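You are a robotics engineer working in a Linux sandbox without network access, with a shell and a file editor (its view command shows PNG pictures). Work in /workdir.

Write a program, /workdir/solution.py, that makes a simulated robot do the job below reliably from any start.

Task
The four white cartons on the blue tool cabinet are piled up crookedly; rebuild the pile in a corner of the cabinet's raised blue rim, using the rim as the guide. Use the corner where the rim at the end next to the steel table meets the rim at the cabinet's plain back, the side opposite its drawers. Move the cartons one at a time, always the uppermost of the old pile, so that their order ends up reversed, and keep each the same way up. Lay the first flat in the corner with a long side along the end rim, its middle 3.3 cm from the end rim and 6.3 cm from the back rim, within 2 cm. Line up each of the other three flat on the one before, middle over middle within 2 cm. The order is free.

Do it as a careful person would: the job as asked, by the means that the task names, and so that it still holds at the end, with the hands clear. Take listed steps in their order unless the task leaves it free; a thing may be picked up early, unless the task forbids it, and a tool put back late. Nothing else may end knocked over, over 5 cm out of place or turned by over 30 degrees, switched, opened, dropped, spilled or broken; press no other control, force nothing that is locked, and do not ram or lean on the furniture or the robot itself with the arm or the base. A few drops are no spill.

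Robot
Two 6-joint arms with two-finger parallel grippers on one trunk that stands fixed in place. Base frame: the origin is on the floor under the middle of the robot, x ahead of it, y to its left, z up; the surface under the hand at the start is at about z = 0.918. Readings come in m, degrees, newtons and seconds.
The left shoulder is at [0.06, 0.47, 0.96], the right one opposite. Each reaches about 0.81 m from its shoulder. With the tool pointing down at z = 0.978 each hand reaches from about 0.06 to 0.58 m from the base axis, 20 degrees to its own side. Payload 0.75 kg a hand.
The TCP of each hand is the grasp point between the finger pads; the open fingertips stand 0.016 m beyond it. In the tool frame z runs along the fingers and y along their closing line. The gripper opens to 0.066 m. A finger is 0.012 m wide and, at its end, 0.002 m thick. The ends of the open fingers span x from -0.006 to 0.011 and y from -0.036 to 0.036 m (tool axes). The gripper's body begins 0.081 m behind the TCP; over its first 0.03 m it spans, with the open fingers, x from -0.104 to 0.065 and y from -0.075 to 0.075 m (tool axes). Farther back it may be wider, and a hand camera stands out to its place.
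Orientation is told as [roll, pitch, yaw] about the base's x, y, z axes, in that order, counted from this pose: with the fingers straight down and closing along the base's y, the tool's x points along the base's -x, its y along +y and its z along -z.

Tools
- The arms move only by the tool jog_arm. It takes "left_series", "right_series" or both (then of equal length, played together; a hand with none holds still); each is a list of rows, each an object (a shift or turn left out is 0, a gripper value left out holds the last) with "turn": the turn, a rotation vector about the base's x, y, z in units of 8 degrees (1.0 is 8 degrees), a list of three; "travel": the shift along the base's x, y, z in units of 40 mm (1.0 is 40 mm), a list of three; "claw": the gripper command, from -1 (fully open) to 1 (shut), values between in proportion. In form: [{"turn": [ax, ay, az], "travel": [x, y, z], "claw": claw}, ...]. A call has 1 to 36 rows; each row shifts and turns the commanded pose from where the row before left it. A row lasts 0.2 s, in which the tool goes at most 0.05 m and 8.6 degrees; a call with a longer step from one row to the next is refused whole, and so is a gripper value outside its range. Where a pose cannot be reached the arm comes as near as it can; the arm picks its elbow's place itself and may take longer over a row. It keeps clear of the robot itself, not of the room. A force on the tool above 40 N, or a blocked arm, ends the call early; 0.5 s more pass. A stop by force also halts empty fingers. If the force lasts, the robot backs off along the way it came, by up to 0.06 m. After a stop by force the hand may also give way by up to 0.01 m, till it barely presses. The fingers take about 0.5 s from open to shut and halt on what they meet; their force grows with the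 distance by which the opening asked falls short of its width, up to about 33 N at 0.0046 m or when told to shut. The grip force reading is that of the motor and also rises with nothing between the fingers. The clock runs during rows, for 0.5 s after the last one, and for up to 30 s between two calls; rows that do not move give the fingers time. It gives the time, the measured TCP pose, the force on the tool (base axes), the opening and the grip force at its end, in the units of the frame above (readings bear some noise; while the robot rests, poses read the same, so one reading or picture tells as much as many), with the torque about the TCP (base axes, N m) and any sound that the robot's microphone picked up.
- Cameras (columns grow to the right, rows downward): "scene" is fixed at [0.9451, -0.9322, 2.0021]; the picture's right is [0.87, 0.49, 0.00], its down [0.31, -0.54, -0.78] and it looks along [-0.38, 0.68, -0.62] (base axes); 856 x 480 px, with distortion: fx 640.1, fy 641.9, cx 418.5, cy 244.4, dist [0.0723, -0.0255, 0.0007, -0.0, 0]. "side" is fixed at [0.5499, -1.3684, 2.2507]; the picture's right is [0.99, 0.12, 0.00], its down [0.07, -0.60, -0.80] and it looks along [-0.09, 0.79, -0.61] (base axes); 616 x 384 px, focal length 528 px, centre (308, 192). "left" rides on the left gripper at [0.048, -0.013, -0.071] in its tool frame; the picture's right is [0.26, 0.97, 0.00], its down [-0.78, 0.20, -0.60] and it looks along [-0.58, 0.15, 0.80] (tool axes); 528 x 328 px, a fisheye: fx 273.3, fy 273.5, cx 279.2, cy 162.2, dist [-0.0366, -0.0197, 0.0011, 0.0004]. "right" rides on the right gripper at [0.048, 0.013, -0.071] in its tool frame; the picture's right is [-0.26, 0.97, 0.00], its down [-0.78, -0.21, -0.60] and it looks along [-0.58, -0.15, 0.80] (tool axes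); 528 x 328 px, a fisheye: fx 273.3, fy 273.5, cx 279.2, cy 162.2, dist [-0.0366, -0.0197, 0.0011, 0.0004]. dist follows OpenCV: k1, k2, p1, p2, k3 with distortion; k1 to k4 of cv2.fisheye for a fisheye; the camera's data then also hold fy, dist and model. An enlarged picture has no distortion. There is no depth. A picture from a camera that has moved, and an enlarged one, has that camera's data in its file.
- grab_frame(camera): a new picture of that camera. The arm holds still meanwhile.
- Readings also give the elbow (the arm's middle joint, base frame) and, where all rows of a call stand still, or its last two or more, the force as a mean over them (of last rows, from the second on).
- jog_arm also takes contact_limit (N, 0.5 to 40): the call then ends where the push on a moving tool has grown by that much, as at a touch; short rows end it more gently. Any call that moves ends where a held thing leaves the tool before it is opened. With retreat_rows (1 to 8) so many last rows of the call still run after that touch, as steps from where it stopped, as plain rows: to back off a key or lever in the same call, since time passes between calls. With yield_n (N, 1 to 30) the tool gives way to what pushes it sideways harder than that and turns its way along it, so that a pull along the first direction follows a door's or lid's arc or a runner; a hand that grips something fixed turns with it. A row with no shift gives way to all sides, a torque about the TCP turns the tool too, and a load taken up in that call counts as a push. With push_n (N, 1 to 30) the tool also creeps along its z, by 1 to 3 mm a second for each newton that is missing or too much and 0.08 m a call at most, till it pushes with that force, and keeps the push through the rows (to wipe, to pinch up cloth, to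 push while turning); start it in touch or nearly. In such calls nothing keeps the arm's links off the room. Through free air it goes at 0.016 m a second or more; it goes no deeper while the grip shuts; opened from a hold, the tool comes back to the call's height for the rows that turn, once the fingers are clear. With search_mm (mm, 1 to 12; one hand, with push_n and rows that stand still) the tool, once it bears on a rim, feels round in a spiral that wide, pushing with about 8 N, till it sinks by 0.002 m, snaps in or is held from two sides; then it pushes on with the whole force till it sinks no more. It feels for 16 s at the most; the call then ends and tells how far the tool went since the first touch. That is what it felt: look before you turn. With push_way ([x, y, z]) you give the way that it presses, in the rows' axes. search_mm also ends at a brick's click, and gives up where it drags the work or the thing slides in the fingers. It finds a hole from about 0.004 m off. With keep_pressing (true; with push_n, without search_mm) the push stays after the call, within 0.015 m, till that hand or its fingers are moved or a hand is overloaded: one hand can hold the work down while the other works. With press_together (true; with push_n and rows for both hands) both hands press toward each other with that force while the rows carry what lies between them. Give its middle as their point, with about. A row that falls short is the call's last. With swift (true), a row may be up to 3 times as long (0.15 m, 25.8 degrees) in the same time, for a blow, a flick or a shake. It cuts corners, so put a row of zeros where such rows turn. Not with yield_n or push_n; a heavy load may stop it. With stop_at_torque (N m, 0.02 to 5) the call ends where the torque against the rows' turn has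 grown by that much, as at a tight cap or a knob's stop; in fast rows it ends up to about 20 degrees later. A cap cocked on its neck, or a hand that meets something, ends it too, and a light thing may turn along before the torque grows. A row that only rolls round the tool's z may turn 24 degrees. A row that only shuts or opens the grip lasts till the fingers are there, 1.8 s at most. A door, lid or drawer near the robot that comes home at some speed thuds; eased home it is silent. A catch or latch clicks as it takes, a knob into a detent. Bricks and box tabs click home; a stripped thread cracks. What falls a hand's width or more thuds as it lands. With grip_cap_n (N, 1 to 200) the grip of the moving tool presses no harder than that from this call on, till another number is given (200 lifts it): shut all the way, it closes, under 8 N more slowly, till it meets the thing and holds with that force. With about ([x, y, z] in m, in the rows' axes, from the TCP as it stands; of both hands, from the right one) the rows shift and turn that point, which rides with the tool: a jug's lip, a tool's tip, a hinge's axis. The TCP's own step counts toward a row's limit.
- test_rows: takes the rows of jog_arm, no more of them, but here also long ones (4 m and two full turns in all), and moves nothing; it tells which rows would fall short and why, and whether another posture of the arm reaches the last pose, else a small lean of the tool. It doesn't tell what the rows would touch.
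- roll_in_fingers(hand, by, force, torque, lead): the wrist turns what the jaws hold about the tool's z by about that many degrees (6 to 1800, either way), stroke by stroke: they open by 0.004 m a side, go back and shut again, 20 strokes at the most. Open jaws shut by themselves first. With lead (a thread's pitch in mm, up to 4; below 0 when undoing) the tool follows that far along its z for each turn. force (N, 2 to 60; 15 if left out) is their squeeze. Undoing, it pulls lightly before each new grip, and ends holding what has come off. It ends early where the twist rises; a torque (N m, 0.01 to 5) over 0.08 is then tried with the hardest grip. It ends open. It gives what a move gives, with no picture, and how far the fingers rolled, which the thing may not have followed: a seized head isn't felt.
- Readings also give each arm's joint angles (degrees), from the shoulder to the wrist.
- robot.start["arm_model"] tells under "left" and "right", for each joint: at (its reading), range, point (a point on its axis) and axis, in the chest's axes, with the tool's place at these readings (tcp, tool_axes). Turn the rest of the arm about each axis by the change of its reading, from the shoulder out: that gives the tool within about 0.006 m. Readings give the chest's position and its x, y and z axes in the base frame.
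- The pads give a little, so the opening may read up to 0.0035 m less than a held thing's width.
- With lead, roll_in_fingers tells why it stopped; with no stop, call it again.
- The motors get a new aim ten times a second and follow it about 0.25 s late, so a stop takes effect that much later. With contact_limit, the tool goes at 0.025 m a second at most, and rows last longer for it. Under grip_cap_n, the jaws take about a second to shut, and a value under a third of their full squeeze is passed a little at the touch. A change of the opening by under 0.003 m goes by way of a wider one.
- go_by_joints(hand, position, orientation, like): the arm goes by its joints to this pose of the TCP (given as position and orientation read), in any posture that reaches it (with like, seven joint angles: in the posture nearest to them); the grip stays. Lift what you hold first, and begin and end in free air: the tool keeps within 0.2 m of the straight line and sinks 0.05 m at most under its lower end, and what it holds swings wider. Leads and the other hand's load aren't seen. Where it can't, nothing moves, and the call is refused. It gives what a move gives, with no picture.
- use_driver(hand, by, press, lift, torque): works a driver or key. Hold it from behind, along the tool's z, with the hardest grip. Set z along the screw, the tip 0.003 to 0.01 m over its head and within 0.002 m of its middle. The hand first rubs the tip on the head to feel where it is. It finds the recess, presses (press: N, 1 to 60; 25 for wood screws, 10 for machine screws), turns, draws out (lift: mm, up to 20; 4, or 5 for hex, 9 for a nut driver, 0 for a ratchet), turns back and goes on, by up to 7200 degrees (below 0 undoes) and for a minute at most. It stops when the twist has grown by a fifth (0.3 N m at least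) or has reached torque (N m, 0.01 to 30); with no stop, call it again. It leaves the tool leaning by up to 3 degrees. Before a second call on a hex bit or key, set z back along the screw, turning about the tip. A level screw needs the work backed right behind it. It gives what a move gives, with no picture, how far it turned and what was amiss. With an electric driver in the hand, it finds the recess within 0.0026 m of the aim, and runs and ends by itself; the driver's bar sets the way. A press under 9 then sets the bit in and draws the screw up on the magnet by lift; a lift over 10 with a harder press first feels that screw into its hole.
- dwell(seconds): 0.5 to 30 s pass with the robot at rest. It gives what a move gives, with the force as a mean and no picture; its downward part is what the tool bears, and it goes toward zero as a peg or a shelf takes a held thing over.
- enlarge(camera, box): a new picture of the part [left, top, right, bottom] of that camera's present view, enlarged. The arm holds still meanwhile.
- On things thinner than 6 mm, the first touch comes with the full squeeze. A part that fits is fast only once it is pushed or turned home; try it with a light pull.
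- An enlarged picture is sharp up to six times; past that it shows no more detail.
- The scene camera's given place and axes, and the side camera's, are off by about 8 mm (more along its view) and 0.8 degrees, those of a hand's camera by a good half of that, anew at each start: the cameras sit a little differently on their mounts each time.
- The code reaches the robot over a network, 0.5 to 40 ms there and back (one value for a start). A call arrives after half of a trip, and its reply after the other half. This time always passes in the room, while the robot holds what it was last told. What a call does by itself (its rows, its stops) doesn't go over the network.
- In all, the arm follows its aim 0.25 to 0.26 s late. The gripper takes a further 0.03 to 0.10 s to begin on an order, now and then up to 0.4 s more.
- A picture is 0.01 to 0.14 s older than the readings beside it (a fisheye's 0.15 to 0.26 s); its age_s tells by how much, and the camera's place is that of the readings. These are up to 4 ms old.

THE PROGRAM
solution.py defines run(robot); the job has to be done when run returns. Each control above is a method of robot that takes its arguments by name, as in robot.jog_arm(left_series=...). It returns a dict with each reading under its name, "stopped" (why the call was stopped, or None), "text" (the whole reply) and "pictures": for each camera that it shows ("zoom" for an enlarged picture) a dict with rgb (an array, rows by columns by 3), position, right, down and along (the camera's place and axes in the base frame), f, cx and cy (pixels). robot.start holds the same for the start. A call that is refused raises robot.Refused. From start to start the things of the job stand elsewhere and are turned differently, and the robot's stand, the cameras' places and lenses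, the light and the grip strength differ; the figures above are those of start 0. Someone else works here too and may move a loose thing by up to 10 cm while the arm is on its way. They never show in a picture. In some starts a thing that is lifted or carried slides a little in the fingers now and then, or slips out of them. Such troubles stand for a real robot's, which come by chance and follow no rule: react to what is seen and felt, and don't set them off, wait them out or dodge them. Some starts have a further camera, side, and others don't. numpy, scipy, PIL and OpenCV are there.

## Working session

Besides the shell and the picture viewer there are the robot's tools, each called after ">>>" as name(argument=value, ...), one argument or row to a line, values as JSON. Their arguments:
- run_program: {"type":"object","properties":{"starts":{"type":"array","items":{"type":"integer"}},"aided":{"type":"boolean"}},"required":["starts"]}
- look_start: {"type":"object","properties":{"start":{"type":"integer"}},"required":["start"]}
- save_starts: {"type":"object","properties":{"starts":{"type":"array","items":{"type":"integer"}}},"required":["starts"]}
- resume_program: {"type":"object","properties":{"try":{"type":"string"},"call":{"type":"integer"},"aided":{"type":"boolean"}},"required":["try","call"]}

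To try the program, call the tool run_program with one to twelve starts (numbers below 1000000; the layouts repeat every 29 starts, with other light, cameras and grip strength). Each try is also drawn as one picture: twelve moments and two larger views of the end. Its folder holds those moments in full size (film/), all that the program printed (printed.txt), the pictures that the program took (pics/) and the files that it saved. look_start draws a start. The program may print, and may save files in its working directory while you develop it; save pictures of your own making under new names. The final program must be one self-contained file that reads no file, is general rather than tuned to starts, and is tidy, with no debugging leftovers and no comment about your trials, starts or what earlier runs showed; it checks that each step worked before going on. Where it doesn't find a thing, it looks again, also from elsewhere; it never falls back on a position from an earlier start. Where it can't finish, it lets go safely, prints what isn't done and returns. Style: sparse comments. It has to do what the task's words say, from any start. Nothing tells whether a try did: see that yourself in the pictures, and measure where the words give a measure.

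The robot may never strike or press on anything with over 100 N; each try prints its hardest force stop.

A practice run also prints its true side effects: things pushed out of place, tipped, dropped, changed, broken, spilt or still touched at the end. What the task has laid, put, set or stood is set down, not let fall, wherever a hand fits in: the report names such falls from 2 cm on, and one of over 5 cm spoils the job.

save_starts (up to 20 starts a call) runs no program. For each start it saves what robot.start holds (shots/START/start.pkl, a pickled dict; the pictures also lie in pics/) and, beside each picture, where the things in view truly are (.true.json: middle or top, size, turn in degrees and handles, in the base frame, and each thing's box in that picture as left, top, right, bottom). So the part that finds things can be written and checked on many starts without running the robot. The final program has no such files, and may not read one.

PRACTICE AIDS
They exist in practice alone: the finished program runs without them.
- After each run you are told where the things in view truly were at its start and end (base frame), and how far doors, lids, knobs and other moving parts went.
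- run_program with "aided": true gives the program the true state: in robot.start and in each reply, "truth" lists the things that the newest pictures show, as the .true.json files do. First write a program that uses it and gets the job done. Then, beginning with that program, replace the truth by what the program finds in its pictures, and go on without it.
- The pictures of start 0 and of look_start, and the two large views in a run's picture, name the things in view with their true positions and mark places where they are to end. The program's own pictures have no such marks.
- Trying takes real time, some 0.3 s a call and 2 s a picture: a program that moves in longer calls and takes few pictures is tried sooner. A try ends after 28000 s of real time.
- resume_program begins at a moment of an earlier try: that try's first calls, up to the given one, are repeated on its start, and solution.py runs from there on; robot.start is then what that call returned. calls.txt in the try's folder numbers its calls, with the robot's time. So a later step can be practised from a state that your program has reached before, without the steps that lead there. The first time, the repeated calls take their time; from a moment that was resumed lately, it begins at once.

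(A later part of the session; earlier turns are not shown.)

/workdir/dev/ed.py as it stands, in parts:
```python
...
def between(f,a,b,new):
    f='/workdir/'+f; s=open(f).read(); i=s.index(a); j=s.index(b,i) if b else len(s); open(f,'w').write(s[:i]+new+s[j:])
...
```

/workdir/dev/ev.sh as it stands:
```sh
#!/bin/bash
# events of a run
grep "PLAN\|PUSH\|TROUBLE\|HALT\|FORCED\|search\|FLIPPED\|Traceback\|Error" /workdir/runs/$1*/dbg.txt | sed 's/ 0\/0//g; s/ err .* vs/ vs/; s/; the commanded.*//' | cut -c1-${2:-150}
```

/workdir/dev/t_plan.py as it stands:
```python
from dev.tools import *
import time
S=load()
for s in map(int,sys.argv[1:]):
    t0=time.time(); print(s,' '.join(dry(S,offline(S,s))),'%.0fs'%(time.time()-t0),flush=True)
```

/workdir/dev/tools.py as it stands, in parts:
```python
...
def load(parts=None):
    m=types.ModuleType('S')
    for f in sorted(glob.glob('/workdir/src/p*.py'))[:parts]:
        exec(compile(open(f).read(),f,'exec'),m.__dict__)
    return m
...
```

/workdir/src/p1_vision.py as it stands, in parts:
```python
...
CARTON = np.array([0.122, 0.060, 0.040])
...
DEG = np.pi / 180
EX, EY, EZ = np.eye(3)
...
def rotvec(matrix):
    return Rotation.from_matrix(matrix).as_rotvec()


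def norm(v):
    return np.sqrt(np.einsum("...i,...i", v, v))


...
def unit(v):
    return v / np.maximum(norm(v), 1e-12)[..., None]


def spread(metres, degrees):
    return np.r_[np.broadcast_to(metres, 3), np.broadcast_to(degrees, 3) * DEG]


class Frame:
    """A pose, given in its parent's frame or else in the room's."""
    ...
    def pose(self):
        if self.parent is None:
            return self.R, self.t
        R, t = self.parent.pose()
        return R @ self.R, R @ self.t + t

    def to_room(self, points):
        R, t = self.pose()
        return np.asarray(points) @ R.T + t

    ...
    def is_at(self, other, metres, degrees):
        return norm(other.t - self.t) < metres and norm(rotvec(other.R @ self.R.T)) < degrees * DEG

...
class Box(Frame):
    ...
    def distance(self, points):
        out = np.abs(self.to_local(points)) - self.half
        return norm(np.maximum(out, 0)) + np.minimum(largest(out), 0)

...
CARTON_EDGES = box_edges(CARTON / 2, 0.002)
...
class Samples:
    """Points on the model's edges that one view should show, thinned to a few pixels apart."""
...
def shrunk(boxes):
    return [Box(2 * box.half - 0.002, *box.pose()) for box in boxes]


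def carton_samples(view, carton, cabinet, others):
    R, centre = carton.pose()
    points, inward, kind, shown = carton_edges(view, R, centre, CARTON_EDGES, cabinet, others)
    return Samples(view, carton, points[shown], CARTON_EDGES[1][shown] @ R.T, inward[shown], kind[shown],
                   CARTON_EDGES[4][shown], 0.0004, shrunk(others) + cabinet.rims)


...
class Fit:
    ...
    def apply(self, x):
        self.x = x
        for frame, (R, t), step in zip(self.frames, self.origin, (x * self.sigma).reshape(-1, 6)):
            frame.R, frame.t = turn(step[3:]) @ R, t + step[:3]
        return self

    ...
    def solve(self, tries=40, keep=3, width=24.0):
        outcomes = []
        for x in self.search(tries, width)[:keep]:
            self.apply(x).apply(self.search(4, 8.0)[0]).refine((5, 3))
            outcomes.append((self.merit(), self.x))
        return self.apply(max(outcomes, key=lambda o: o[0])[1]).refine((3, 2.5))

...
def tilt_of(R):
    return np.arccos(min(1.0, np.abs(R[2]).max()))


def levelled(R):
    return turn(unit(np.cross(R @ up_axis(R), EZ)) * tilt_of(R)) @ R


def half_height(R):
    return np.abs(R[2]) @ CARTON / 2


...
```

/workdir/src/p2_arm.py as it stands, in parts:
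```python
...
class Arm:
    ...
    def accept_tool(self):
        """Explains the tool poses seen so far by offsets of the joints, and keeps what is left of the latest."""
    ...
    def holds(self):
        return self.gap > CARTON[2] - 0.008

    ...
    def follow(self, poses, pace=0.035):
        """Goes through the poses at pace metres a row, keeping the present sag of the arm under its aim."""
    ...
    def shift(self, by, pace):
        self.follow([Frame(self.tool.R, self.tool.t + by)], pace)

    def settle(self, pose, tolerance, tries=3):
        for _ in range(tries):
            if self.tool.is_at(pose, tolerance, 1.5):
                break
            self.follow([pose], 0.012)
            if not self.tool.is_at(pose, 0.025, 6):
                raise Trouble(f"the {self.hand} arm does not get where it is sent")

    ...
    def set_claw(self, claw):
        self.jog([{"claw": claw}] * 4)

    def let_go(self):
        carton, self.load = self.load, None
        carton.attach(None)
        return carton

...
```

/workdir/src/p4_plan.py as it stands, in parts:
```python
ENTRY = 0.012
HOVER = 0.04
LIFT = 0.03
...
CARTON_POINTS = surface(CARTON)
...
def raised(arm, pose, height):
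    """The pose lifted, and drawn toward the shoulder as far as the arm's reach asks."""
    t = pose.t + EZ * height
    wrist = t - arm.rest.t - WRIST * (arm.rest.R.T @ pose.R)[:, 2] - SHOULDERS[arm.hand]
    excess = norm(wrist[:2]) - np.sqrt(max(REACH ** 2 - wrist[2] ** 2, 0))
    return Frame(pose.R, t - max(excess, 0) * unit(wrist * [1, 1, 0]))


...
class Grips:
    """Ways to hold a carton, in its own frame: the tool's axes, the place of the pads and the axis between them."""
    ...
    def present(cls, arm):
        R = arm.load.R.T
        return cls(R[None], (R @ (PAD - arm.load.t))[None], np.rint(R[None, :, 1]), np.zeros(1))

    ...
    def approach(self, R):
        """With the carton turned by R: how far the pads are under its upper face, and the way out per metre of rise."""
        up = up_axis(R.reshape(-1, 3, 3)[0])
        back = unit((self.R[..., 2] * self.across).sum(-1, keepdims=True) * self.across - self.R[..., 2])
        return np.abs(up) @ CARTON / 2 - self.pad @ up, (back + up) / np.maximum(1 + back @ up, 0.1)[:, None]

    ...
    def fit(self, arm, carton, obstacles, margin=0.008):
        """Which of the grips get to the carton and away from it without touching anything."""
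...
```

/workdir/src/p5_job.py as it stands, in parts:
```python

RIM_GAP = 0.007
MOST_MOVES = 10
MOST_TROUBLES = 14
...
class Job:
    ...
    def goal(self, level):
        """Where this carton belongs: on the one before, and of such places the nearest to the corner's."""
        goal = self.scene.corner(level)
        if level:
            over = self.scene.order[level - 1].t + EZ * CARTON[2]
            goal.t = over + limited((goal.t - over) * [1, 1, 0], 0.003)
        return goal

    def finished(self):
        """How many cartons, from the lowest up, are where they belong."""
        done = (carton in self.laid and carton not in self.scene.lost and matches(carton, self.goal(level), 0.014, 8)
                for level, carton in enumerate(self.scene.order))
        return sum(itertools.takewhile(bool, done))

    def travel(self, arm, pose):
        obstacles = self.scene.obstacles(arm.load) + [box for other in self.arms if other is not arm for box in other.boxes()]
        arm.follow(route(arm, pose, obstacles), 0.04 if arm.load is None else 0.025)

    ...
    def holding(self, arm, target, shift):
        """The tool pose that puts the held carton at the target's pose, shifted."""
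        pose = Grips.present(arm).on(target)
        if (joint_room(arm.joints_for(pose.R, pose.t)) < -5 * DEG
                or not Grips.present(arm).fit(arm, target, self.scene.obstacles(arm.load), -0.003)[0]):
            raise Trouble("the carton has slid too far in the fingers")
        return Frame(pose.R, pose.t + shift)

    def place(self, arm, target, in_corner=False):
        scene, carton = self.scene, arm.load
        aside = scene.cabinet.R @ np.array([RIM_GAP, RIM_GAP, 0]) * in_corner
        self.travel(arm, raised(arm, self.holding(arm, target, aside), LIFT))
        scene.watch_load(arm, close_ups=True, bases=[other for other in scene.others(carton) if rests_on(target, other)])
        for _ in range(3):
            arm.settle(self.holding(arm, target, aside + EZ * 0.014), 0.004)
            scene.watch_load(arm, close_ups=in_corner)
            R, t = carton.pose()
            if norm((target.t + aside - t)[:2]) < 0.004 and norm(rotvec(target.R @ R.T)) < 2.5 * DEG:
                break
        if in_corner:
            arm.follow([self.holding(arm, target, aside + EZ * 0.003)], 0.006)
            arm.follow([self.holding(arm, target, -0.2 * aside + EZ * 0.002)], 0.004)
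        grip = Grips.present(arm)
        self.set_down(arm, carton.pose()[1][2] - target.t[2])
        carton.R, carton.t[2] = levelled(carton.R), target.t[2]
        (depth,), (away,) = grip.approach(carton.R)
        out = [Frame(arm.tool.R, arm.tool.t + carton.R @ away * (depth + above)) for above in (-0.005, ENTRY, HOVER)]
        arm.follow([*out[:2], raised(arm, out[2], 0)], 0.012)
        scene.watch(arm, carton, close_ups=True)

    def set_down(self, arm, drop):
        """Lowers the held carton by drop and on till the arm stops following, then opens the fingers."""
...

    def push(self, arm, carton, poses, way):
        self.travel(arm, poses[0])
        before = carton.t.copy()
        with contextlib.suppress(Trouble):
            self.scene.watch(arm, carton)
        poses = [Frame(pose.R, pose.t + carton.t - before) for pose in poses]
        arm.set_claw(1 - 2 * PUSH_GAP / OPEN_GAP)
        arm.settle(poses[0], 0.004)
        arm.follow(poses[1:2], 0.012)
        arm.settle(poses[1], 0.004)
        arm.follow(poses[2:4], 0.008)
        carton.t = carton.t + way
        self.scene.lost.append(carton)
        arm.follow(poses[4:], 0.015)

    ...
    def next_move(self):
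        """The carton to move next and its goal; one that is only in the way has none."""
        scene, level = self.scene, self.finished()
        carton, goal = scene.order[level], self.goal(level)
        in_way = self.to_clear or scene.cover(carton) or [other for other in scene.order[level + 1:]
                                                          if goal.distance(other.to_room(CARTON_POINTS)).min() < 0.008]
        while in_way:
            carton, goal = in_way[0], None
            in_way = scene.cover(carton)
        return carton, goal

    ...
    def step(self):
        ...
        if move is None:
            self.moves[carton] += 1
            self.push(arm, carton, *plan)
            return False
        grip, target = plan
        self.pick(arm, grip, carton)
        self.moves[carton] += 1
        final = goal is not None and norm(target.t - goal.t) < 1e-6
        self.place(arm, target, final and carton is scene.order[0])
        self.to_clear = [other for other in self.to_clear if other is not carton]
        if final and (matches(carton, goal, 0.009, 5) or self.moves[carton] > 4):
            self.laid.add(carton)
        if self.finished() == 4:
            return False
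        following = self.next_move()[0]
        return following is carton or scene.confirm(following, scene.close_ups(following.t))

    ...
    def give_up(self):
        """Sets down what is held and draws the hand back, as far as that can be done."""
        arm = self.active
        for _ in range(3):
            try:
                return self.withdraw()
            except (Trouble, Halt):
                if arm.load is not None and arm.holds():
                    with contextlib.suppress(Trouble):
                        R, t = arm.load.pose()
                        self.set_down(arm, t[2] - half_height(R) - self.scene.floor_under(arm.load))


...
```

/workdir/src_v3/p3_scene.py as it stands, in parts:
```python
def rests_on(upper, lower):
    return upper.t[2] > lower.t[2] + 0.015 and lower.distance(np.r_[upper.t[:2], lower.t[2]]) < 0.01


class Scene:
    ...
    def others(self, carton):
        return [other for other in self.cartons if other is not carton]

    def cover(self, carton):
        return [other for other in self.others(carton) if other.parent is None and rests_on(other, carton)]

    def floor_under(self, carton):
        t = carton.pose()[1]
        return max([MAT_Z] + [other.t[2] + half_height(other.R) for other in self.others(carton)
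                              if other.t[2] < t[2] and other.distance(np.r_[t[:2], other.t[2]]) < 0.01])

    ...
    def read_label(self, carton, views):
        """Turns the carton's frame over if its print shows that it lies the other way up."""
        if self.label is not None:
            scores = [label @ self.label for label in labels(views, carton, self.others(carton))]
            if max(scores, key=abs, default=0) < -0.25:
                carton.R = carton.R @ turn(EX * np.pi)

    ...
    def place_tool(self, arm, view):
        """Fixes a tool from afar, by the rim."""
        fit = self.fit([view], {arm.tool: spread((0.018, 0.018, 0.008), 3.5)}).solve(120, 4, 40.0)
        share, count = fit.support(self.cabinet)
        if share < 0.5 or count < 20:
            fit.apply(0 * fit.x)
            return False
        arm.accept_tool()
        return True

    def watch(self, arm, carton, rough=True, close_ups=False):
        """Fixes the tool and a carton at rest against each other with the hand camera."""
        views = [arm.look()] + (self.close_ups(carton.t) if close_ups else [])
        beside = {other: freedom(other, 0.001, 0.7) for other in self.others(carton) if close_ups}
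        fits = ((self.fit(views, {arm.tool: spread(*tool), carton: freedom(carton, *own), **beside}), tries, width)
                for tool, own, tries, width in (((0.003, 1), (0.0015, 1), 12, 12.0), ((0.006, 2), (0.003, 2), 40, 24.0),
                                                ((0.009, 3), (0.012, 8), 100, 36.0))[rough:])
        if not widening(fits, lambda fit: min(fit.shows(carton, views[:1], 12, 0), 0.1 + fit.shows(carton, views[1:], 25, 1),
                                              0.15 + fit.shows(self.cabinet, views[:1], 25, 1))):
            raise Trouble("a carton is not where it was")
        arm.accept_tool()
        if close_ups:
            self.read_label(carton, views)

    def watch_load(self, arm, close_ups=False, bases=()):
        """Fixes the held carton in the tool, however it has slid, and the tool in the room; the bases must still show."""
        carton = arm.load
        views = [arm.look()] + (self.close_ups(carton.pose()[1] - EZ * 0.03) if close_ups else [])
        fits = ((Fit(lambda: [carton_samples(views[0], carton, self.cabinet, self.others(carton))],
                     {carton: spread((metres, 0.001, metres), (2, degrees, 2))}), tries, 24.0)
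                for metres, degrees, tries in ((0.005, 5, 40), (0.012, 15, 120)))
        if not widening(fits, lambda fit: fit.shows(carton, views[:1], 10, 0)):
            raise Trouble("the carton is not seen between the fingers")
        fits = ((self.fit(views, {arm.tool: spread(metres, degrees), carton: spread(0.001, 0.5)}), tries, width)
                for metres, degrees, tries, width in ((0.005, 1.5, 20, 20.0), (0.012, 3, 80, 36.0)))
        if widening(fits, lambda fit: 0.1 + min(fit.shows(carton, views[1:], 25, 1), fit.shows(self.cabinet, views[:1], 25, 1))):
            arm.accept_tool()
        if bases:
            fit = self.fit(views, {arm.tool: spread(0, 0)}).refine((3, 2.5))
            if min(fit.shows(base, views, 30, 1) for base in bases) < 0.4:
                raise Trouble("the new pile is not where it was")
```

```bash
cd /workdir && cat > dev/_e.py <<'E'
from dev.ed import *
sub(V,'''    return Samples(view, carton, points[shown], CARTON_EDGES[1][shown] @ R.T, inward[shown], kind[shown],
                   CARTON_EDGES[4][shown], 0.0004, shrunk(others) + cabinet.rims)
''','''    samples = Samples(view, carton, points[shown], CARTON_EDGES[1][shown] @ R.T, inward[shown], kind[shown],
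                      CARTON_EDGES[4][shown], 0.0004, shrunk(others) + cabinet.rims)
    ray = centre - view.camera.pose()[1]
    if norm(ray) > 0.8:
        # From afar a carton's size in the picture is too rough a measure of its distance.
        samples.slope -= (samples.slope @ unit(ray))[..., None] * unit(ray)
    return samples
''')
sub(C,'''        arm.accept_tool()
        if close_ups:
            self.read_label(carton, views)
''','''        if close_ups:
            tilting = self.fit(views, {arm.tool: spread(0.005, 1.5), carton: spread(0.005, 8)}).solve(30, 3, 20.0)
            if tilt_of(carton.R) < 3 * DEG:
                tilting.apply(0 * tilting.x)
            self.read_label(carton, views)
        arm.accept_tool()
''')
sub(C,'''    def watch_load(self, arm, close_ups=False, bases=()):
        """Fixes the held carton in the tool, however it has slid, and the tool in the room; the bases must still show."""''',
'''    def watch_load(self, arm, close_ups=False, bases=(), floor=None):
        """Fixes the held carton in the tool, however it has slid, and the tool in the room.

        The bases must still show where they were. If the carton rests on a floor, that gives its height.
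        """''')
sub(C,'''        fits = ((self.fit(views, {arm.tool: spread(metres, degrees), carton: spread(0.001, 0.5)}), tries, width)
                for metres, degrees, tries, width in ((0.005, 1.5, 20, 20.0), (0.012, 3, 80, 36.0)))
''','''        free = np.ones(3)
        if floor is not None:
            R, t = carton.pose()
            arm.tool.t, free = arm.tool.t + EZ * (floor + half_height(R) - t[2]), np.array([1.5, 1.5, 0.2])
        fits = ((self.fit(views, {arm.tool: spread(metres * free, degrees), carton: spread(0.001, 0.5)}), tries, width)
                for metres, degrees, tries, width in ((0.0035, 1.5, 20, 20.0), (0.009, 3, 80, 36.0)))
''')
between(J,"    def place(self","    def push(self",'''    def lower(self, arm, target, aside=np.zeros(3)):
        """Lines the held carton up just over the target, shifted aside, and lowers it till it rests."""
        for _ in range(3):
            arm.settle(self.holding(arm, target, aside + EZ * 0.014), 0.004)
            self.scene.watch_load(arm)
            R, t = arm.load.pose()
            if norm((target.t + aside - t)[:2]) < 0.004 and norm(rotvec(target.R @ R.T)) < 2.5 * DEG:
                break
        return self.touch_down(arm, target.t[2])

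    def touch_down(self, arm, height):
        """Lowers the held carton to this height and on till the arm stops following; tells how far the aim went beyond."""
        sag = arm.aim.t[2] - arm.reading.t[2]
        try:
            arm.shift(-EZ * (max(arm.load.pose()[1][2] - height, 0) + 0.002), 0.005)
            for _ in range(6):
                before = arm.tool.t[2]
                arm.shift(-EZ * 0.004, 0.005)
                if before - arm.tool.t[2] < 0.002:
                    break
        except Trouble:
            if not arm.holds() or arm.load.pose()[1][2] > height + 0.006:
                raise
            return 0.0
        return max(sag - arm.aim.t[2] + arm.reading.t[2], 0.0)

    def place(self, arm, target, level=None):
        """Sets the held carton down at the target. One for the new pile is checked as it rests, and set right."""
        scene, carton, aside = self.scene, arm.load, self.landing(level)
        self.travel(arm, raised(arm, self.holding(arm, target, aside), LIFT))
        scene.watch_load(arm, close_ups=True, bases=[other for other in scene.others(carton) if rests_on(target, other)])
        pressed = self.lower(arm, target, aside)
        if level is not None:
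            scene.watch_load(arm, close_ups=True, floor=target.t[2] - CARTON[2] / 2)
            if level == 0:
                arm.follow([self.holding(arm, target, scene.cabinet.R @ AGAINST_RIM + EZ * 0.7 * pressed)], 0.004)
                self.touch_down(arm, target.t[2])
            elif not Frame(*carton.pose()).is_at(target, 0.005, 4):
                arm.shift(EZ * (pressed + 0.012), 0.006)
                self.lower(arm, target)
        grip = Grips.present(arm)
        arm.let_go()
        arm.set_claw(-1.0)
        carton.R, carton.t[2] = levelled(carton.R), target.t[2]
        (depth,), (away,) = grip.approach(carton.R)
        out = [Frame(arm.tool.R, arm.tool.t + carton.R @ away * (depth + above)) for above in (-0.005, ENTRY, HOVER)]
        arm.follow([*out[:2], raised(arm, out[2], 0)], 0.012)
        scene.watch(arm, carton, close_ups=True)

''')
sub(J,"RIM_GAP = 0.007\n","CLEAR_OF_RIM = np.array([0.007, 0.014, 0.0])\nAGAINST_RIM = np.array([-0.003, -0.0025, 0.0])\n")
sub(J,'''    def finished(self):''','''    def landing(self, level):
        """The first carton comes down beside its place, clear of the rim, and is then slid against it."""
        return self.scene.cabinet.R @ CLEAR_OF_RIM * (level == 0)

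    def finished(self):''')
sub(J,'''        in_way = self.to_clear or scene.cover(carton) or [other for other in scene.order[level + 1:]
                                                          if goal.distance(other.to_room(CARTON_POINTS)).min() < 0.008]
''','''        needed = np.concatenate([goal.to_room(CARTON_POINTS) + shift for shift in (0, self.landing(level))])
        in_way = (self.to_clear or scene.cover(carton)
                  or [other for other in scene.order[level + 1:] if other.distance(needed).min() < 0.008])
''')
sub(J,"self.place(arm, target, final and carton is scene.order[0])","self.place(arm, target, scene.order.index(carton) if final else None)")
sub(J,'''                        R, t = arm.load.pose()
                        self.set_down(arm, t[2] - half_height(R) - self.scene.floor_under(arm.load))
''','''                        self.touch_down(arm, self.scene.floor_under(arm.load) + half_height(arm.load.pose()[0]))
                        arm.let_go()
                        arm.set_claw(-1.0)
''')
E
./py dev/_e.py && ./build 2 && ./py dev/t_plan.py 3 5 11 17 20
```

```text
1817 solution.py
3 R35/0/0/15(52,94); R20/0/0/21(52,83); R25/0/0/21(49,80); R10/0/0/15(46,62); 2s
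5 R50/0/0/15(44,89); R35/0/0/21(51,79); R35/10/5/21(40,80); R25/-30/5/21(39,62); 3s
11 L40/0/0/15(48,60); L45/0/0/21(46,59); L35/0/0/21(62,47); L25/-10/0/21(45,56)>U L45/0/0/21(76,48); 2s
17 L35/0/0/15(49,73); L35/0/0/21(47,70); L20/0/0/21(49,54); L15/-10/-5/21(47,46); 1s
20 R45/10/0/15(42,88); R35/0/0/21(52,79); R35/0/5/21(40,79); R20/-20/5/21(36,60); 3s
```

>>> run_program(
  starts=[73,72,83,66,61,78,85,86],
  aided=true,
)

```text
start 73: the program ran to its end; ended at 228 s after 187 calls; force stops 0; side effects: none; picture: runs/014_start73/film.png
truly, at the start (base frame, m): white carton middle [0.569, 0.29, 1.03], turned -95.0 degrees; tool cabinet top top [0.5, 0.43, 0.89], turned 90.0 degrees; white carton middle [0.559, 0.295, 0.99], turned -74.0 degrees; white carton middle [0.57, 0.29, 0.95], turned -108.0 degrees; white carton middle [0.564, 0.29, 0.91], turned -90.0 degrees; spray cleaner trigger middle [0.34, -0.257, 1.143], turned to -0.0 degrees (shut 0.0, open 20.0); ink pad middle [0.335, -0.45, 0.926], turned 90.0 degrees; rubber stamp middle [0.34, -0.58, 0.957], turned 90.0 degrees; spray cleaner middle [0.34, -0.22, 1.053], turned 90.0 degrees; batch record pad middle [0.485, -0.53, 0.921], turned 90.0 degrees; sponge middle [0.495, -0.375, 0.934]; stop gate middle [0.572, -0.606, 0.981], turned to 0.0 degrees (shut 0.0, open 90.0); drain jug middle [0.49, -0.21, 0.99], turned 90.0 degrees
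truly, at the end (base frame, m): white carton middle [0.342, 0.129, 0.91], turned -90.0 degrees; tool cabinet top top [0.5, 0.43, 0.89], turned 90.0 degrees; white carton middle [0.343, 0.129, 0.95], turned -89.0 degrees; white carton middle [0.342, 0.132, 0.99], turned 90.0 degrees; white carton middle [0.341, 0.133, 1.03], turned -90.0 degrees; spray cleaner trigger middle [0.34, -0.257, 1.143], turned to -0.0 degrees (shut 0.0, open 20.0); spray cleaner middle [0.34, -0.22, 1.053], turned 90.0 degrees; ink pad middle [0.335, -0.45, 0.926], turned 90.0 degrees; rubber stamp middle [0.34, -0.58, 0.957], turned 90.0 degrees; drain jug middle [0.49, -0.21, 0.99], turned 90.0 degrees; sponge middle [0.495, -0.375, 0.934]
truly, parts that move: spray cleaner trigger turns from 0 (shut) to 20 (open) degrees: -0 at the start, -0 to -0 on the way, -0 at the end; stop gate turns from 0 (shut) to 90 (open) degrees: 0 at the start, 0 to 0 on the way, 0 at the end; top tool cabinet drawer slides from 0 (shut) to 375 (open) mm: 0 at the start, 0 to 0 on the way, 0 at the end; second tool cabinet drawer slides from 0 (shut) to 375 (open) mm: 0 at the start, 0 to 0 on the way, 0 at the end; third tool cabinet drawer slides from 0 (shut) to 375 (open) mm: 0 at the start, 0 to 0 on the way, 0 at the end; fourth tool cabinet drawer slides from 0 (shut) to 375 (open) mm: 0 at the start, 0 to 0 on the way, 0 at the end
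Done: the four cartons are piled in the corner.

start 72: the program ran to its end; ended at 215 s after 177 calls; force stops 0; side effects: none; picture: runs/014_start72/film.png
truly, at the start (base frame, m): white carton middle [0.495, 0.325, 1.03], turned -95.0 degrees; tool cabinet top top [0.5, 0.28, 0.89], turned 90.0 degrees; white carton middle [0.485, 0.33, 0.99], turned -74.0 degrees; white carton middle [0.496, 0.325, 0.95], turned -108.0 degrees; white carton middle [0.49, 0.325, 0.91], turned -90.0 degrees; spray cleaner trigger middle [0.34, -0.407, 1.143], turned to -0.0 degrees (shut 0.0, open 20.0); spray cleaner middle [0.34, -0.37, 1.053], turned 90.0 degrees; drain jug middle [0.49, -0.36, 0.99], turned 90.0 degrees; ink pad middle [0.335, -0.6, 0.926], turned 90.0 degrees; sponge middle [0.495, -0.525, 0.934]; rubber stamp middle [0.34, -0.73, 0.957], turned 90.0 degrees; batch record pad middle [0.485, -0.68, 0.921], turned 90.0 degrees; stop gate middle [0.572, -0.756, 0.981], turned to 0.0 degrees (shut 0.0, open 90.0)
truly, at the end (base frame, m): white carton middle [0.34, -0.016, 0.91], turned -91.0 degrees; tool cabinet top top [0.5, 0.28, 0.89], turned 90.0 degrees; white carton middle [0.339, -0.014, 0.95], turned -91.0 degrees; white carton middle [0.34, -0.019, 0.99], turned -90.0 degrees; white carton middle [0.342, -0.021, 1.03], turned -89.0 degrees; spray cleaner trigger middle [0.34, -0.407, 1.143], turned to -0.0 degrees (shut 0.0, open 20.0); spray cleaner middle [0.34, -0.37, 1.053], turned 90.0 degrees; ink pad middle [0.335, -0.6, 0.926], turned 90.0 degrees; drain jug middle [0.49, -0.36, 0.99], turned 90.0 degrees
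truly, parts that move: spray cleaner trigger turns from 0 (shut) to 20 (open) degrees: -0 at the start, -0 to -0 on the way, -0 at the end; stop gate turns from 0 (shut) to 90 (open) degrees: 0 at the start, 0 to 0 on the way, 0 at the end; top tool cabinet drawer slides from 0 (shut) to 375 (open) mm: 0 at the start, 0 to 0 on the way, 0 at the end; second tool cabinet drawer slides from 0 (shut) to 375 (open) mm: 0 at the start, 0 to 0 on the way, 0 at the end; third tool cabinet drawer slides from 0 (shut) to 375 (open) mm: 0 at the start, 0 to 0 on the way, 0 at the end; fourth tool cabinet drawer slides from 0 (shut) to 375 (open) mm: 0 at the start, 0 to 0 on the way, 0 at the end
Done: the four cartons are piled in the corner.

start 83: the program ran to its end; ended at 396 s after 322 calls; force stops 0; side effects: none; picture: runs/014_start83/film.png
truly, at the start (base frame, m): white carton middle [0.495, 0.123, 1.03], turned -95.0 degrees; tool cabinet top top [0.5, 0.18, 0.89], turned 90.0 degrees; white carton middle [0.485, 0.128, 0.99], turned -74.0 degrees; white carton middle [0.496, 0.123, 0.95], turned -108.0 degrees; white carton middle [0.49, 0.123, 0.91], turned -90.0 degrees; spray cleaner trigger middle [0.34, -0.507, 1.143], turned to -0.0 degrees (shut 0.0, open 20.0); spray cleaner middle [0.34, -0.47, 1.053], turned 90.0 degrees; drain jug middle [0.49, -0.46, 0.99], turned 90.0 degrees; ink pad middle [0.335, -0.7, 0.926], turned 90.0 degrees; sponge middle [0.495, -0.625, 0.934]; rubber stamp middle [0.34, -0.83, 0.957], turned 90.0 degrees; batch record pad middle [0.485, -0.78, 0.921], turned 90.0 degrees
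truly, at the end (base frame, m): white carton middle [0.34, -0.117, 0.91], turned -91.0 degrees; tool cabinet top top [0.5, 0.18, 0.89], turned 90.0 degrees; white carton middle [0.342, -0.122, 0.95], turned -89.0 degrees; white carton middle [0.341, -0.122, 0.99], turned -89.0 degrees; white carton middle [0.342, -0.122, 1.03], turned -89.0 degrees; spray cleaner trigger middle [0.34, -0.507, 1.143], turned to -0.0 degrees (shut 0.0, open 20.0); spray cleaner middle [0.34, -0.47, 1.053], turned 90.0 degrees; drain jug middle [0.49, -0.46, 0.99], turned 90.0 degrees
truly, parts that move: spray cleaner trigger turns from 0 (shut) to 20 (open) degrees: -0 at the start, -0 to -0 on the way, -0 at the end; top tool cabinet drawer slides from 0 (shut) to 375 (open) mm: 0 at the start, 0 to 0 on the way, 0 at the end; second tool cabinet drawer slides from 0 (shut) to 375 (open) mm: 0 at the start, 0 to 0 on the way, 0 at the end; third tool cabinet drawer slides from 0 (shut) to 375 (open) mm: 0 at the start, 0 to 0 on the way, 0 at the end; fourth tool cabinet drawer slides from 0 (shut) to 375 (open) mm: 0 at the start, 0 to 0 on the way, 0 at the end
Done: the four cartons are piled in the corner.

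start 66: the program ran to its end; ended at 213 s after 179 calls; force stops 0; side effects: none; picture: runs/014_start66/film.png
truly, at the start (base frame, m): white carton middle [0.394, 0.04, 1.03], turned -95.0 degrees; tool cabinet top top [0.5, 0.18, 0.89], turned 90.0 degrees; white carton middle [0.384, 0.045, 0.99], turned -74.0 degrees; white carton middle [0.395, 0.04, 0.95], turned -108.0 degrees; white carton middle [0.389, 0.04, 0.91], turned -90.0 degrees; spray cleaner trigger middle [0.34, -0.507, 1.143], turned to -0.0 degrees (shut 0.0, open 20.0); spray cleaner middle [0.34, -0.47, 1.053], turned 90.0 degrees; drain jug middle [0.49, -0.46, 0.99], turned 90.0 degrees; ink pad middle [0.335, -0.7, 0.926], turned 90.0 degrees; sponge middle [0.495, -0.625, 0.934]; rubber stamp middle [0.34, -0.83, 0.957], turned 90.0 degrees; batch record pad middle [0.485, -0.78, 0.921], turned 90.0 degrees
truly, at the end (base frame, m): white carton middle [0.342, -0.119, 0.91], turned -89.0 degrees; tool cabinet top top [0.5, 0.18, 0.89], turned 90.0 degrees; white carton middle [0.342, -0.116, 0.95], turned -89.0 degrees; white carton middle [0.343, -0.116, 0.99], turned -90.0 degrees; white carton middle [0.343, -0.121, 1.03], turned -91.0 degrees; spray cleaner trigger middle [0.34, -0.507, 1.143], turned to -0.0 degrees (shut 0.0, open 20.0); spray cleaner middle [0.34, -0.47, 1.053], turned 90.0 degrees; drain jug middle [0.49, -0.46, 0.99], turned 90.0 degrees
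truly, parts that move: spray cleaner trigger turns from 0 (shut) to 20 (open) degrees: -0 at the start, -0 to -0 on the way, -0 at the end; top tool cabinet drawer slides from 0 (shut) to 375 (open) mm: 0 at the start, 0 to 0 on the way, 0 at the end; second tool cabinet drawer slides from 0 (shut) to 375 (open) mm: 0 at the start, 0 to 0 on the way, 0 at the end; third tool cabinet drawer slides from 0 (shut) to 375 (open) mm: 0 at the start, 0 to 0 on the way, 0 at the end
Done: the four cartons are piled in the corner.

start 61: the program ran to its end; ended at 194 s after 172 calls; force stops 0; side effects: none; picture: runs/014_start61/film.png
truly, at the start (base frame, m): white carton middle [0.495, -0.117, 1.03], turned -95.0 degrees; tool cabinet top top [0.5, 0.18, 0.89], turned 90.0 degrees; white carton middle [0.485, -0.112, 0.99], turned -74.0 degrees; white carton middle [0.496, -0.117, 0.95], turned -108.0 degrees; white carton middle [0.49, -0.117, 0.91], turned -90.0 degrees; spray cleaner middle [0.34, -0.47, 1.053], turned 90.0 degrees; drain jug middle [0.49, -0.46, 0.99], turned 90.0 degrees
truly, at the end (base frame, m): white carton middle [0.34, -0.122, 0.91], turned -90.0 degrees; tool cabinet top top [0.5, 0.18, 0.89], turned 90.0 degrees; white carton middle [0.34, -0.119, 0.95], turned -90.0 degrees; white carton middle [0.34, -0.12, 0.99], turned -89.0 degrees; white carton middle [0.34, -0.12, 1.03], turned -89.0 degrees; spray cleaner trigger middle [0.34, -0.507, 1.143], turned to -0.0 degrees (shut 0.0, open 20.0); spray cleaner middle [0.34, -0.47, 1.053], turned 90.0 degrees; drain jug middle [0.49, -0.46, 0.99], turned 90.0 degrees
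truly, parts that move: spray cleaner trigger turns from 0 (shut) to 20 (open) degrees: -0 at the start, -0 to -0 on the way, -0 at the end; top tool cabinet drawer slides from 0 (shut) to 375 (open) mm: 0 at the start, 0 to 0 on the way, 0 at the end; main switch turns from 0 (shut) to 90 (open) degrees: 90 at the start, 90 to 90 on the way, 90 at the end; second tool cabinet drawer slides from 0 (shut) to 375 (open) mm: 0 at the start, 0 to 0 on the way, 0 at the end; third tool cabinet drawer slides from 0 (shut) to 375 (open) mm: 0 at the start, 0 to 0 on the way, 0 at the end
Done: the four cartons are piled in the corner.

start 78: the program ran to its end; ended at 208 s after 175 calls; force stops 0; side effects: none; picture: runs/014_start78/film.png
truly, at the start (base frame, m): white carton middle [0.495, -0.047, 1.03], turned -95.0 degrees; tool cabinet top top [0.5, 0.23, 0.89], turned 90.0 degrees; white carton middle [0.485, -0.042, 0.99], turned -74.0 degrees; white carton middle [0.496, -0.047, 0.95], turned -108.0 degrees; white carton middle [0.49, -0.047, 0.91], turned -90.0 degrees; spray cleaner trigger middle [0.34, -0.457, 1.143], turned to -0.0 degrees (shut 0.0, open 20.0); spray cleaner middle [0.34, -0.42, 1.053], turned 90.0 degrees; drain jug middle [0.49, -0.41, 0.99], turned 90.0 degrees
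truly, at the end (base frame, m): white carton middle [0.342, -0.07, 0.91], turned -89.0 degrees; tool cabinet top top [0.5, 0.23, 0.89], turned 90.0 degrees; white carton middle [0.347, -0.068, 0.95], turned -88.0 degrees; white carton middle [0.345, -0.068, 0.99], turned -88.0 degrees; white carton middle [0.342, -0.068, 1.03], turned -89.0 degrees; spray cleaner trigger middle [0.34, -0.457, 1.143], turned to -0.0 degrees (shut 0.0, open 20.0); spray cleaner middle [0.34, -0.42, 1.053], turned 90.0 degrees; drain jug middle [0.49, -0.41, 0.99], turned 90.0 degrees; ink pad middle [0.335, -0.65, 0.926], turned 90.0 degrees
truly, parts that move: spray cleaner trigger turns from 0 (shut) to 20 (open) degrees: -0 at the start, -0 to -0 on the way, -0 at the end; top tool cabinet drawer slides from 0 (shut) to 375 (open) mm: 0 at the start, 0 to 0 on the way, 0 at the end; second tool cabinet drawer slides from 0 (shut) to 375 (open) mm: 0 at the start, 0 to 0 on the way, 0 at the end; third tool cabinet drawer slides from 0 (shut) to 375 (open) mm: 0 at the start, 0 to 0 on the way, 0 at the end; main switch turns from 0 (shut) to 90 (open) degrees: 90 at the start, 90 to 90 on the way, 90 at the end
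Done: the four cartons are piled in the corner.

start 85: the program ran to its end; ended at 331 s after 258 calls; force stops 0; side effects: none; picture: runs/014_start85/film.png
truly, at the start (base frame, m): white carton middle [0.545, 0.0, 1.03], turned -95.0 degrees; tool cabinet top top [0.55, 0.18, 0.89], turned 90.0 degrees; white carton middle [0.535, 0.005, 0.99], turned -74.0 degrees; white carton middle [0.546, 0.0, 0.95], turned -108.0 degrees; white carton middle [0.54, 0.0, 0.91], turned -90.0 degrees; spray cleaner middle [0.39, -0.47, 1.053], turned 90.0 degrees; spray cleaner trigger middle [0.39, -0.507, 1.143], turned to -0.0 degrees (shut 0.0, open 20.0)
truly, at the end (base frame, m): white carton middle [0.39, -0.12, 0.91], turned -91.0 degrees; tool cabinet top top [0.55, 0.18, 0.89], turned 90.0 degrees; white carton middle [0.393, -0.118, 0.95], turned -89.0 degrees; white carton middle [0.394, -0.115, 0.99], turned 91.0 degrees; white carton middle [0.393, -0.119, 1.03], turned -90.0 degrees; spray cleaner trigger middle [0.39, -0.507, 1.143], turned to -0.0 degrees (shut 0.0, open 20.0); spray cleaner middle [0.39, -0.47, 1.053], turned 90.0 degrees
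truly, parts that move: spray cleaner trigger turns from 0 (shut) to 20 (open) degrees: -0 at the start, -0 to -0 on the way, -0 at the end; top tool cabinet drawer slides from 0 (shut) to 375 (open) mm: 0 at the start, 0 to 0 on the way, 0 at the end; second tool cabinet drawer slides from 0 (shut) to 375 (open) mm: 0 at the start, 0 to 0 on the way, 0 at the end; third tool cabinet drawer slides from 0 (shut) to 375 (open) mm: 0 at the start, 0 to 0 on the way, 0 at the end; fourth tool cabinet drawer slides from 0 (shut) to 375 (open) mm: 0 at the start, 0 to 0 on the way, 0 at the end
Looking again, since a carton is not where it was.
Done: the four cartons are piled in the corner.

start 86: the program ran to its end; ended at 367 s after 288 calls; force stops 0; side effects: none; picture: runs/014_start86/film.png
truly, at the start (base frame, m): white carton middle [0.495, 0.079, 1.03], turned -95.0 degrees; tool cabinet top top [0.5, 0.18, 0.89], turned 90.0 degrees; white carton middle [0.485, 0.084, 0.99], turned -74.0 degrees; white carton middle [0.496, 0.079, 0.95], turned -108.0 degrees; white carton middle [0.49, 0.079, 0.91], turned -90.0 degrees; spray cleaner trigger middle [0.34, -0.507, 1.143], turned to -0.0 degrees (shut 0.0, open 20.0); spray cleaner middle [0.34, -0.47, 1.053], turned 90.0 degrees; drain jug middle [0.49, -0.46, 0.99], turned 90.0 degrees; ink pad middle [0.335, -0.7, 0.926], turned 90.0 degrees; sponge middle [0.495, -0.625, 0.934]; rubber stamp middle [0.34, -0.83, 0.957], turned 90.0 degrees; batch record pad middle [0.485, -0.78, 0.921], turned 90.0 degrees
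truly, at the end (base frame, m): white carton middle [0.34, -0.121, 0.91], turned 91.0 degrees; tool cabinet top top [0.5, 0.18, 0.89], turned 90.0 degrees; white carton middle [0.344, -0.119, 0.95], turned -89.0 degrees; white carton middle [0.341, -0.118, 0.99], turned 91.0 degrees; white carton middle [0.339, -0.114, 1.03], turned -89.0 degrees; spray cleaner trigger middle [0.34, -0.507, 1.143], turned to -0.0 degrees (shut 0.0, open 20.0); spray cleaner middle [0.34, -0.47, 1.053], turned 90.0 degrees; drain jug middle [0.49, -0.46, 0.99], turned 90.0 degrees
truly, parts that move: spray cleaner trigger turns from 0 (shut) to 20 (open) degrees: -0 at the start, -0 to -0 on the way, -0 at the end; top tool cabinet drawer slides from 0 (shut) to 375 (open) mm: 0 at the start, 0 to 0 on the way, 0 at the end; second tool cabinet drawer slides from 0 (shut) to 375 (open) mm: 0 at the start, 0 to 0 on the way, 0 at the end; third tool cabinet drawer slides from 0 (shut) to 375 (open) mm: 0 at the start, 0 to 0 on the way, 0 at the end; fourth tool cabinet drawer slides from 0 (shut) to 375 (open) mm: 0 at the start, 0 to 0 on the way, 0 at the end
Done: the four cartons are piled in the corner.
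```

```bash
cd /workdir && for s in 73 61 72; do echo == $s; grep -m1 -B9 -A4 "claw -1.0" runs/014_start$s/dbg.txt | grep -v label | sed 's/ 0\/0//g; s/ | .* err/ err/' | cut -c1-140; done; dev/ev.sh 014_start85 130; cat > dev/t_force.py <<'E'
from dev.tools import *
for f in sorted(glob.glob('runs/%s_*/rec.pkl'%sys.argv[1])):
    d=pickle.load(open(f,'rb')); F=[]
    for i,(n,k,r) in enumerate(d['log']):
        if n=='jog_arm':
            for h in ('left','right'):
                if h+'_series' in k: F.append((round(float(np.linalg.norm(r[h+'_contact_force']))),i,round(r[h+'_joint angles'][3]-11.3)))
    print(f[5:17],sorted(F)[-4:])
E
./py dev/t_force.py 014
```

```text
== 73
[ 33  46.5]    follow left by 1 -6 -16 miss -0.5 -0.1 7.7 rot -0.9 -0.5 -0.2 bend 92 n 1
[ 34  48.0]    follow left by 0 0 -8 miss 0.1 0.5 1.4 rot -0.2 -0.2 0.2 bend 92 n 1
[ 36  49.0] watch_load 0.1s 84/83 100/96 89/34 52/35 89/29  err 2.5 21.0 -5.3 r -2.6 5.0 4.8  vs truth 0.8 0.8 0.4 yaw 0.4 tilt 0.9/0
[ 37  51.5]    follow left by 0 0 -17 miss 1.2 -2.0 2.0 rot -0.2 -0.1 0.1 bend 94 n 1
[ 38  53.1]    follow left by 0 0 -4 miss 0.6 -0.2 3.9 rot -0.2 -0.5 -0.2 bend 94 n 1
[ 42  54.1] watch_load 0.5s 99/52 100/97 92/25 57/25 92/31 err 2.0 21.8 -4.5 r -2.6 5.0 5.0  vs truth 0.3 0.3 0.8 yaw 0.5 tilt 1.3/0
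[ 43  57.3]    follow left by -12 -15 3 miss 2.4 3.6 -2.9 rot 0.1 0.2 0.3 bend 92 n 1
[ 44  58.9]    follow left by 0 0 -3 miss -0.4 -1.1 3.4 rot -0.2 -0.3 0.1 bend 92 n 1
[ 45  60.4]    follow left by 0 0 -4 miss 0.6 -1.4 3.7 rot -0.4 -0.4 -0.1 bend 92 n 1
[ 46  61.9] claw -1.0 gap 0.0661
[ 47  64.5]    follow left by -12 0 54 miss -1.3 0.9 -9.0 rot 1.0 0.5 -0.3 bend 88 n 3
[ 51  65.5] watch 0.9s 99/101 99/81 84/33 60/35 85/31 err 1.6 19.4 -6.6 r -1.8 5.3 4.3  vs truth -0.3 -0.5 0.0 yaw 0.3 tilt 0.0/0
[ 53  65.5] confirm 0.8s 99/132 100/46 94/192 50/137 98/112 | 99/71 97/20 93/148 77/107 98/92  vs truth -0.4 -0.6 0.0 yaw 0.3 tilt 0.0/0
== 61
[ 32  41.1] watch_load 0.5s 100/3 98/106 96/80 91/31 err -0.9 5.3 1.8 r 0.4 -1.4 -0.8  vs truth 0.4 1.7 -0.5 yaw 0.9 tilt 1.0/1
[ 33  43.6]    follow right by 4 6 -19 miss -0.4 -0.7 -2.9 rot -0.4 0.3 -0.1 bend 89 n 1
[ 35  44.6] watch_load 0.2s 100/10 97/107 99/83 79/41 48/4  err -2.2 5.3 1.2 r 0.1 -1.5 -0.8  vs truth -0.7 1.8 -1.2 yaw 0.6 tilt 0.7/1
[ 36  46.9]    follow right by 0 0 -13 miss 0.5 1.3 2.1 rot 0.0 -0.1 -0.0 bend 90 n 1
[ 37  48.4]    follow right by 0 0 -4 miss 0.8 0.2 2.8 rot 0.3 -0.4 0.2 bend 90 n 1
[ 41  49.4] watch_load 0.6s 100/12 97/108 97/67 79/73 78/31 err -1.1 5.2 1.5 r 0.2 -1.4 -0.7  vs truth 0.1 1.2 -0.8 yaw -0.1 tilt 0.2/0
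[ 42  52.8]    follow right by -11 -17 4 miss 0.7 -0.2 -2.2 rot 0.3 0.0 -0.3 bend 95 n 1
[ 43  54.3]    follow right by 0 0 -3 miss -0.4 -0.1 1.3 rot -0.1 -0.2 0.2 bend 95 n 1
[ 44  55.8]    follow right by 0 0 -4 miss 0.1 0.3 3.9 rot -0.1 0.0 0.2 bend 95 n 1
[ 45  58.0] claw -1.0 gap 0.0660
[ 46  60.5]    follow right by -16 -0 49 miss 0.4 -1.4 -5.2 rot -0.1 0.3 -0.3 bend 92 n 3
[ 50  61.5] watch 1.1s 54/11 94/73 98/73 85/58 84/37 err 0.1 3.4 2.4 r 0.4 -1.4 -0.8  vs truth 1.3 0.5 -0.0 yaw 0.2 tilt 0.0/0
[ 52  61.5] confirm 0.8s 99/193 95/130 93/209 80/137 99/76 | 89/40 75/152 84/161 88/102 79/103  vs truth 1.1 1.8 0.0 yaw -0.0 tilt 0.0/0
== 72
[ 33  49.5] watch_load 0.8s 99/64 98/93 91/13 err 4.7 6.6 1.5 r 1.8 0.0 -3.7  vs truth 1.3 0.6 -0.4 yaw -1.0 tilt 0.5/1
[ 34  51.9]    follow left by -0 -5 -6 miss -0.4 0.4 -0.6 rot 0.3 0.0 0.1 bend 52 n 1
[ 36  52.9] watch_load 0.1s 99/65 99/92 99/8  err 4.7 5.4 -0.6 r 2.1 -0.2 -3.5  vs truth 0.9 -0.3 -2.5 yaw -0.2 tilt 0.5/1
[ 37  55.2]    follow left by 0 0 -14 miss 0.1 -0.4 1.5 rot -0.5 -0.3 -0.1 bend 54 n 1
[ 38  56.8]    follow left by 0 0 -4 miss -0.1 -0.8 2.4 rot -0.4 -0.0 0.0 bend 55 n 1
[ 42  57.8] watch_load 0.8s 83/90 99/93 err 7.0 0.8 4.6 r 2.5 0.7 -2.5  vs truth 2.8 -4.3 2.2 yaw 0.9 tilt 0.7/0
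[ 43  61.0]    follow left by -12 -10 -0 miss 3.5 1.5 -0.3 rot 0.3 -0.4 0.1 bend 54 n 1
[ 44  62.6]    follow left by 0 0 -4 miss 0.4 -1.2 4.2 rot -0.4 -0.1 -0.1 bend 54 n 1
[ 45  64.1]    follow left by 0 0 -4 miss -0.1 -0.0 4.0 rot 0.0 -0.0 0.1 bend 54 n 1
[ 46  65.7] claw -1.0 gap 0.0660
[ 47  68.2]    follow left by -11 -0 49 miss -2.0 -0.7 -9.0 rot 0.6 0.6 -0.1 bend 49 n 3
[ 51  69.2] watch 0.8s 100/113 100/80 92/15 err 5.5 6.1 2.1 r 2.0 0.1 -3.5  vs truth 0.8 0.1 -0.0 yaw -0.4 tilt 0.0/0
[ 53  69.2] confirm 0.8s 98/119 86/212 87/132 74/131 | 99/90 92/162 90/102 82/103  vs truth 0.9 -2.0 0.0 yaw 0.7 tilt 0.0/0
[  6   6.1] PLAN 0.7s #0 right grip 60/20/5/15 from 0.550 0.001 1.030 176 U to 0.398 -0.117 0.910 -180 U direct
[  9  15.0] PLAN 0.7s #0 right grip 60/20/5/15 from 0.550 0.001 1.030 176 U to 0.398 -0.117 0.910 -180 U direct
[ 53  61.6] PLAN 0.1s #1 right grip 45/10/0/21 from 0.541 0.007 0.990 15 U to 0.397 -0.117 0.950 0 U direct
[ 91 101.7] PLAN 1.4s #2 left grip 45/0/0/21 from 0.552 0.001 0.950 161 U to 0.420 0.114 0.910 75 U RELAY
[ 95 112.5] PLAN 1.7s #2 left grip 45/0/0/21 from 0.552 0.001 0.950 161 U to 0.420 0.114 0.910 75 U RELAY
[128 154.3] PLAN 0.1s #2 right grip 40/0/0/21 from 0.422 0.113 0.910 75 U to 0.398 -0.117 0.990 0 U direct
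[134 166.5] TROUBLE a carton is not where it was
[140 174.6] search 12.7s 99/249 97/51 97/112 98/108 | 93/211 100/48 94/66 96/68 | 99/114 94/45 96/142 75/233 | 100/101 88/55 74/4 
[140 174.6] PLAN 1.6s #2 left grip 20/0/0/21 from 0.502 0.144 0.910 75 U to 0.420 0.114 0.910 75 U RELAY
[173 226.6] PLAN 0.1s #2 right grip 40/0/0/21 from 0.421 0.114 0.910 75 U to 0.398 -0.117 0.990 0 U direct
[216 277.4] PLAN 1.9s #3 right grip 50/20/-5/21 from 0.545 0.002 0.910 0 U to 0.398 -0.116 1.030 0 U direct
[258 330.7] search 1.5s   vs truth -0.2 1.2 -0.0 yaw 0.8 tilt 0.0/0
014_start61/ [(17, 101, 50), (21, 145, 47), (21, 169, 36), (25, 136, 42)]
014_start66/ [(23, 92, 25), (24, 97, 27), (26, 153, 41), (27, 25, 34)]
014_start72/ [(22, 114, 44), (23, 81, 54), (24, 163, 49), (26, 174, 23)]
014_start73/ [(19, 184, 48), (20, 59, 48), (20, 116, 46), (23, 132, 44)]
014_start78/ [(23, 25, 35), (23, 134, 31), (26, 103, 35), (29, 172, 29)]
014_start83/ [(18, 201, 40), (19, 282, 46), (23, 221, 46), (24, 146, 45)]
014_start85/ [(22, 155, 47), (22, 225, 34), (23, 154, 51), (26, 23, 29)]
014_start86/ [(21, 182, 48), (23, 222, 46), (23, 256, 43), (24, 233, 49)]
```

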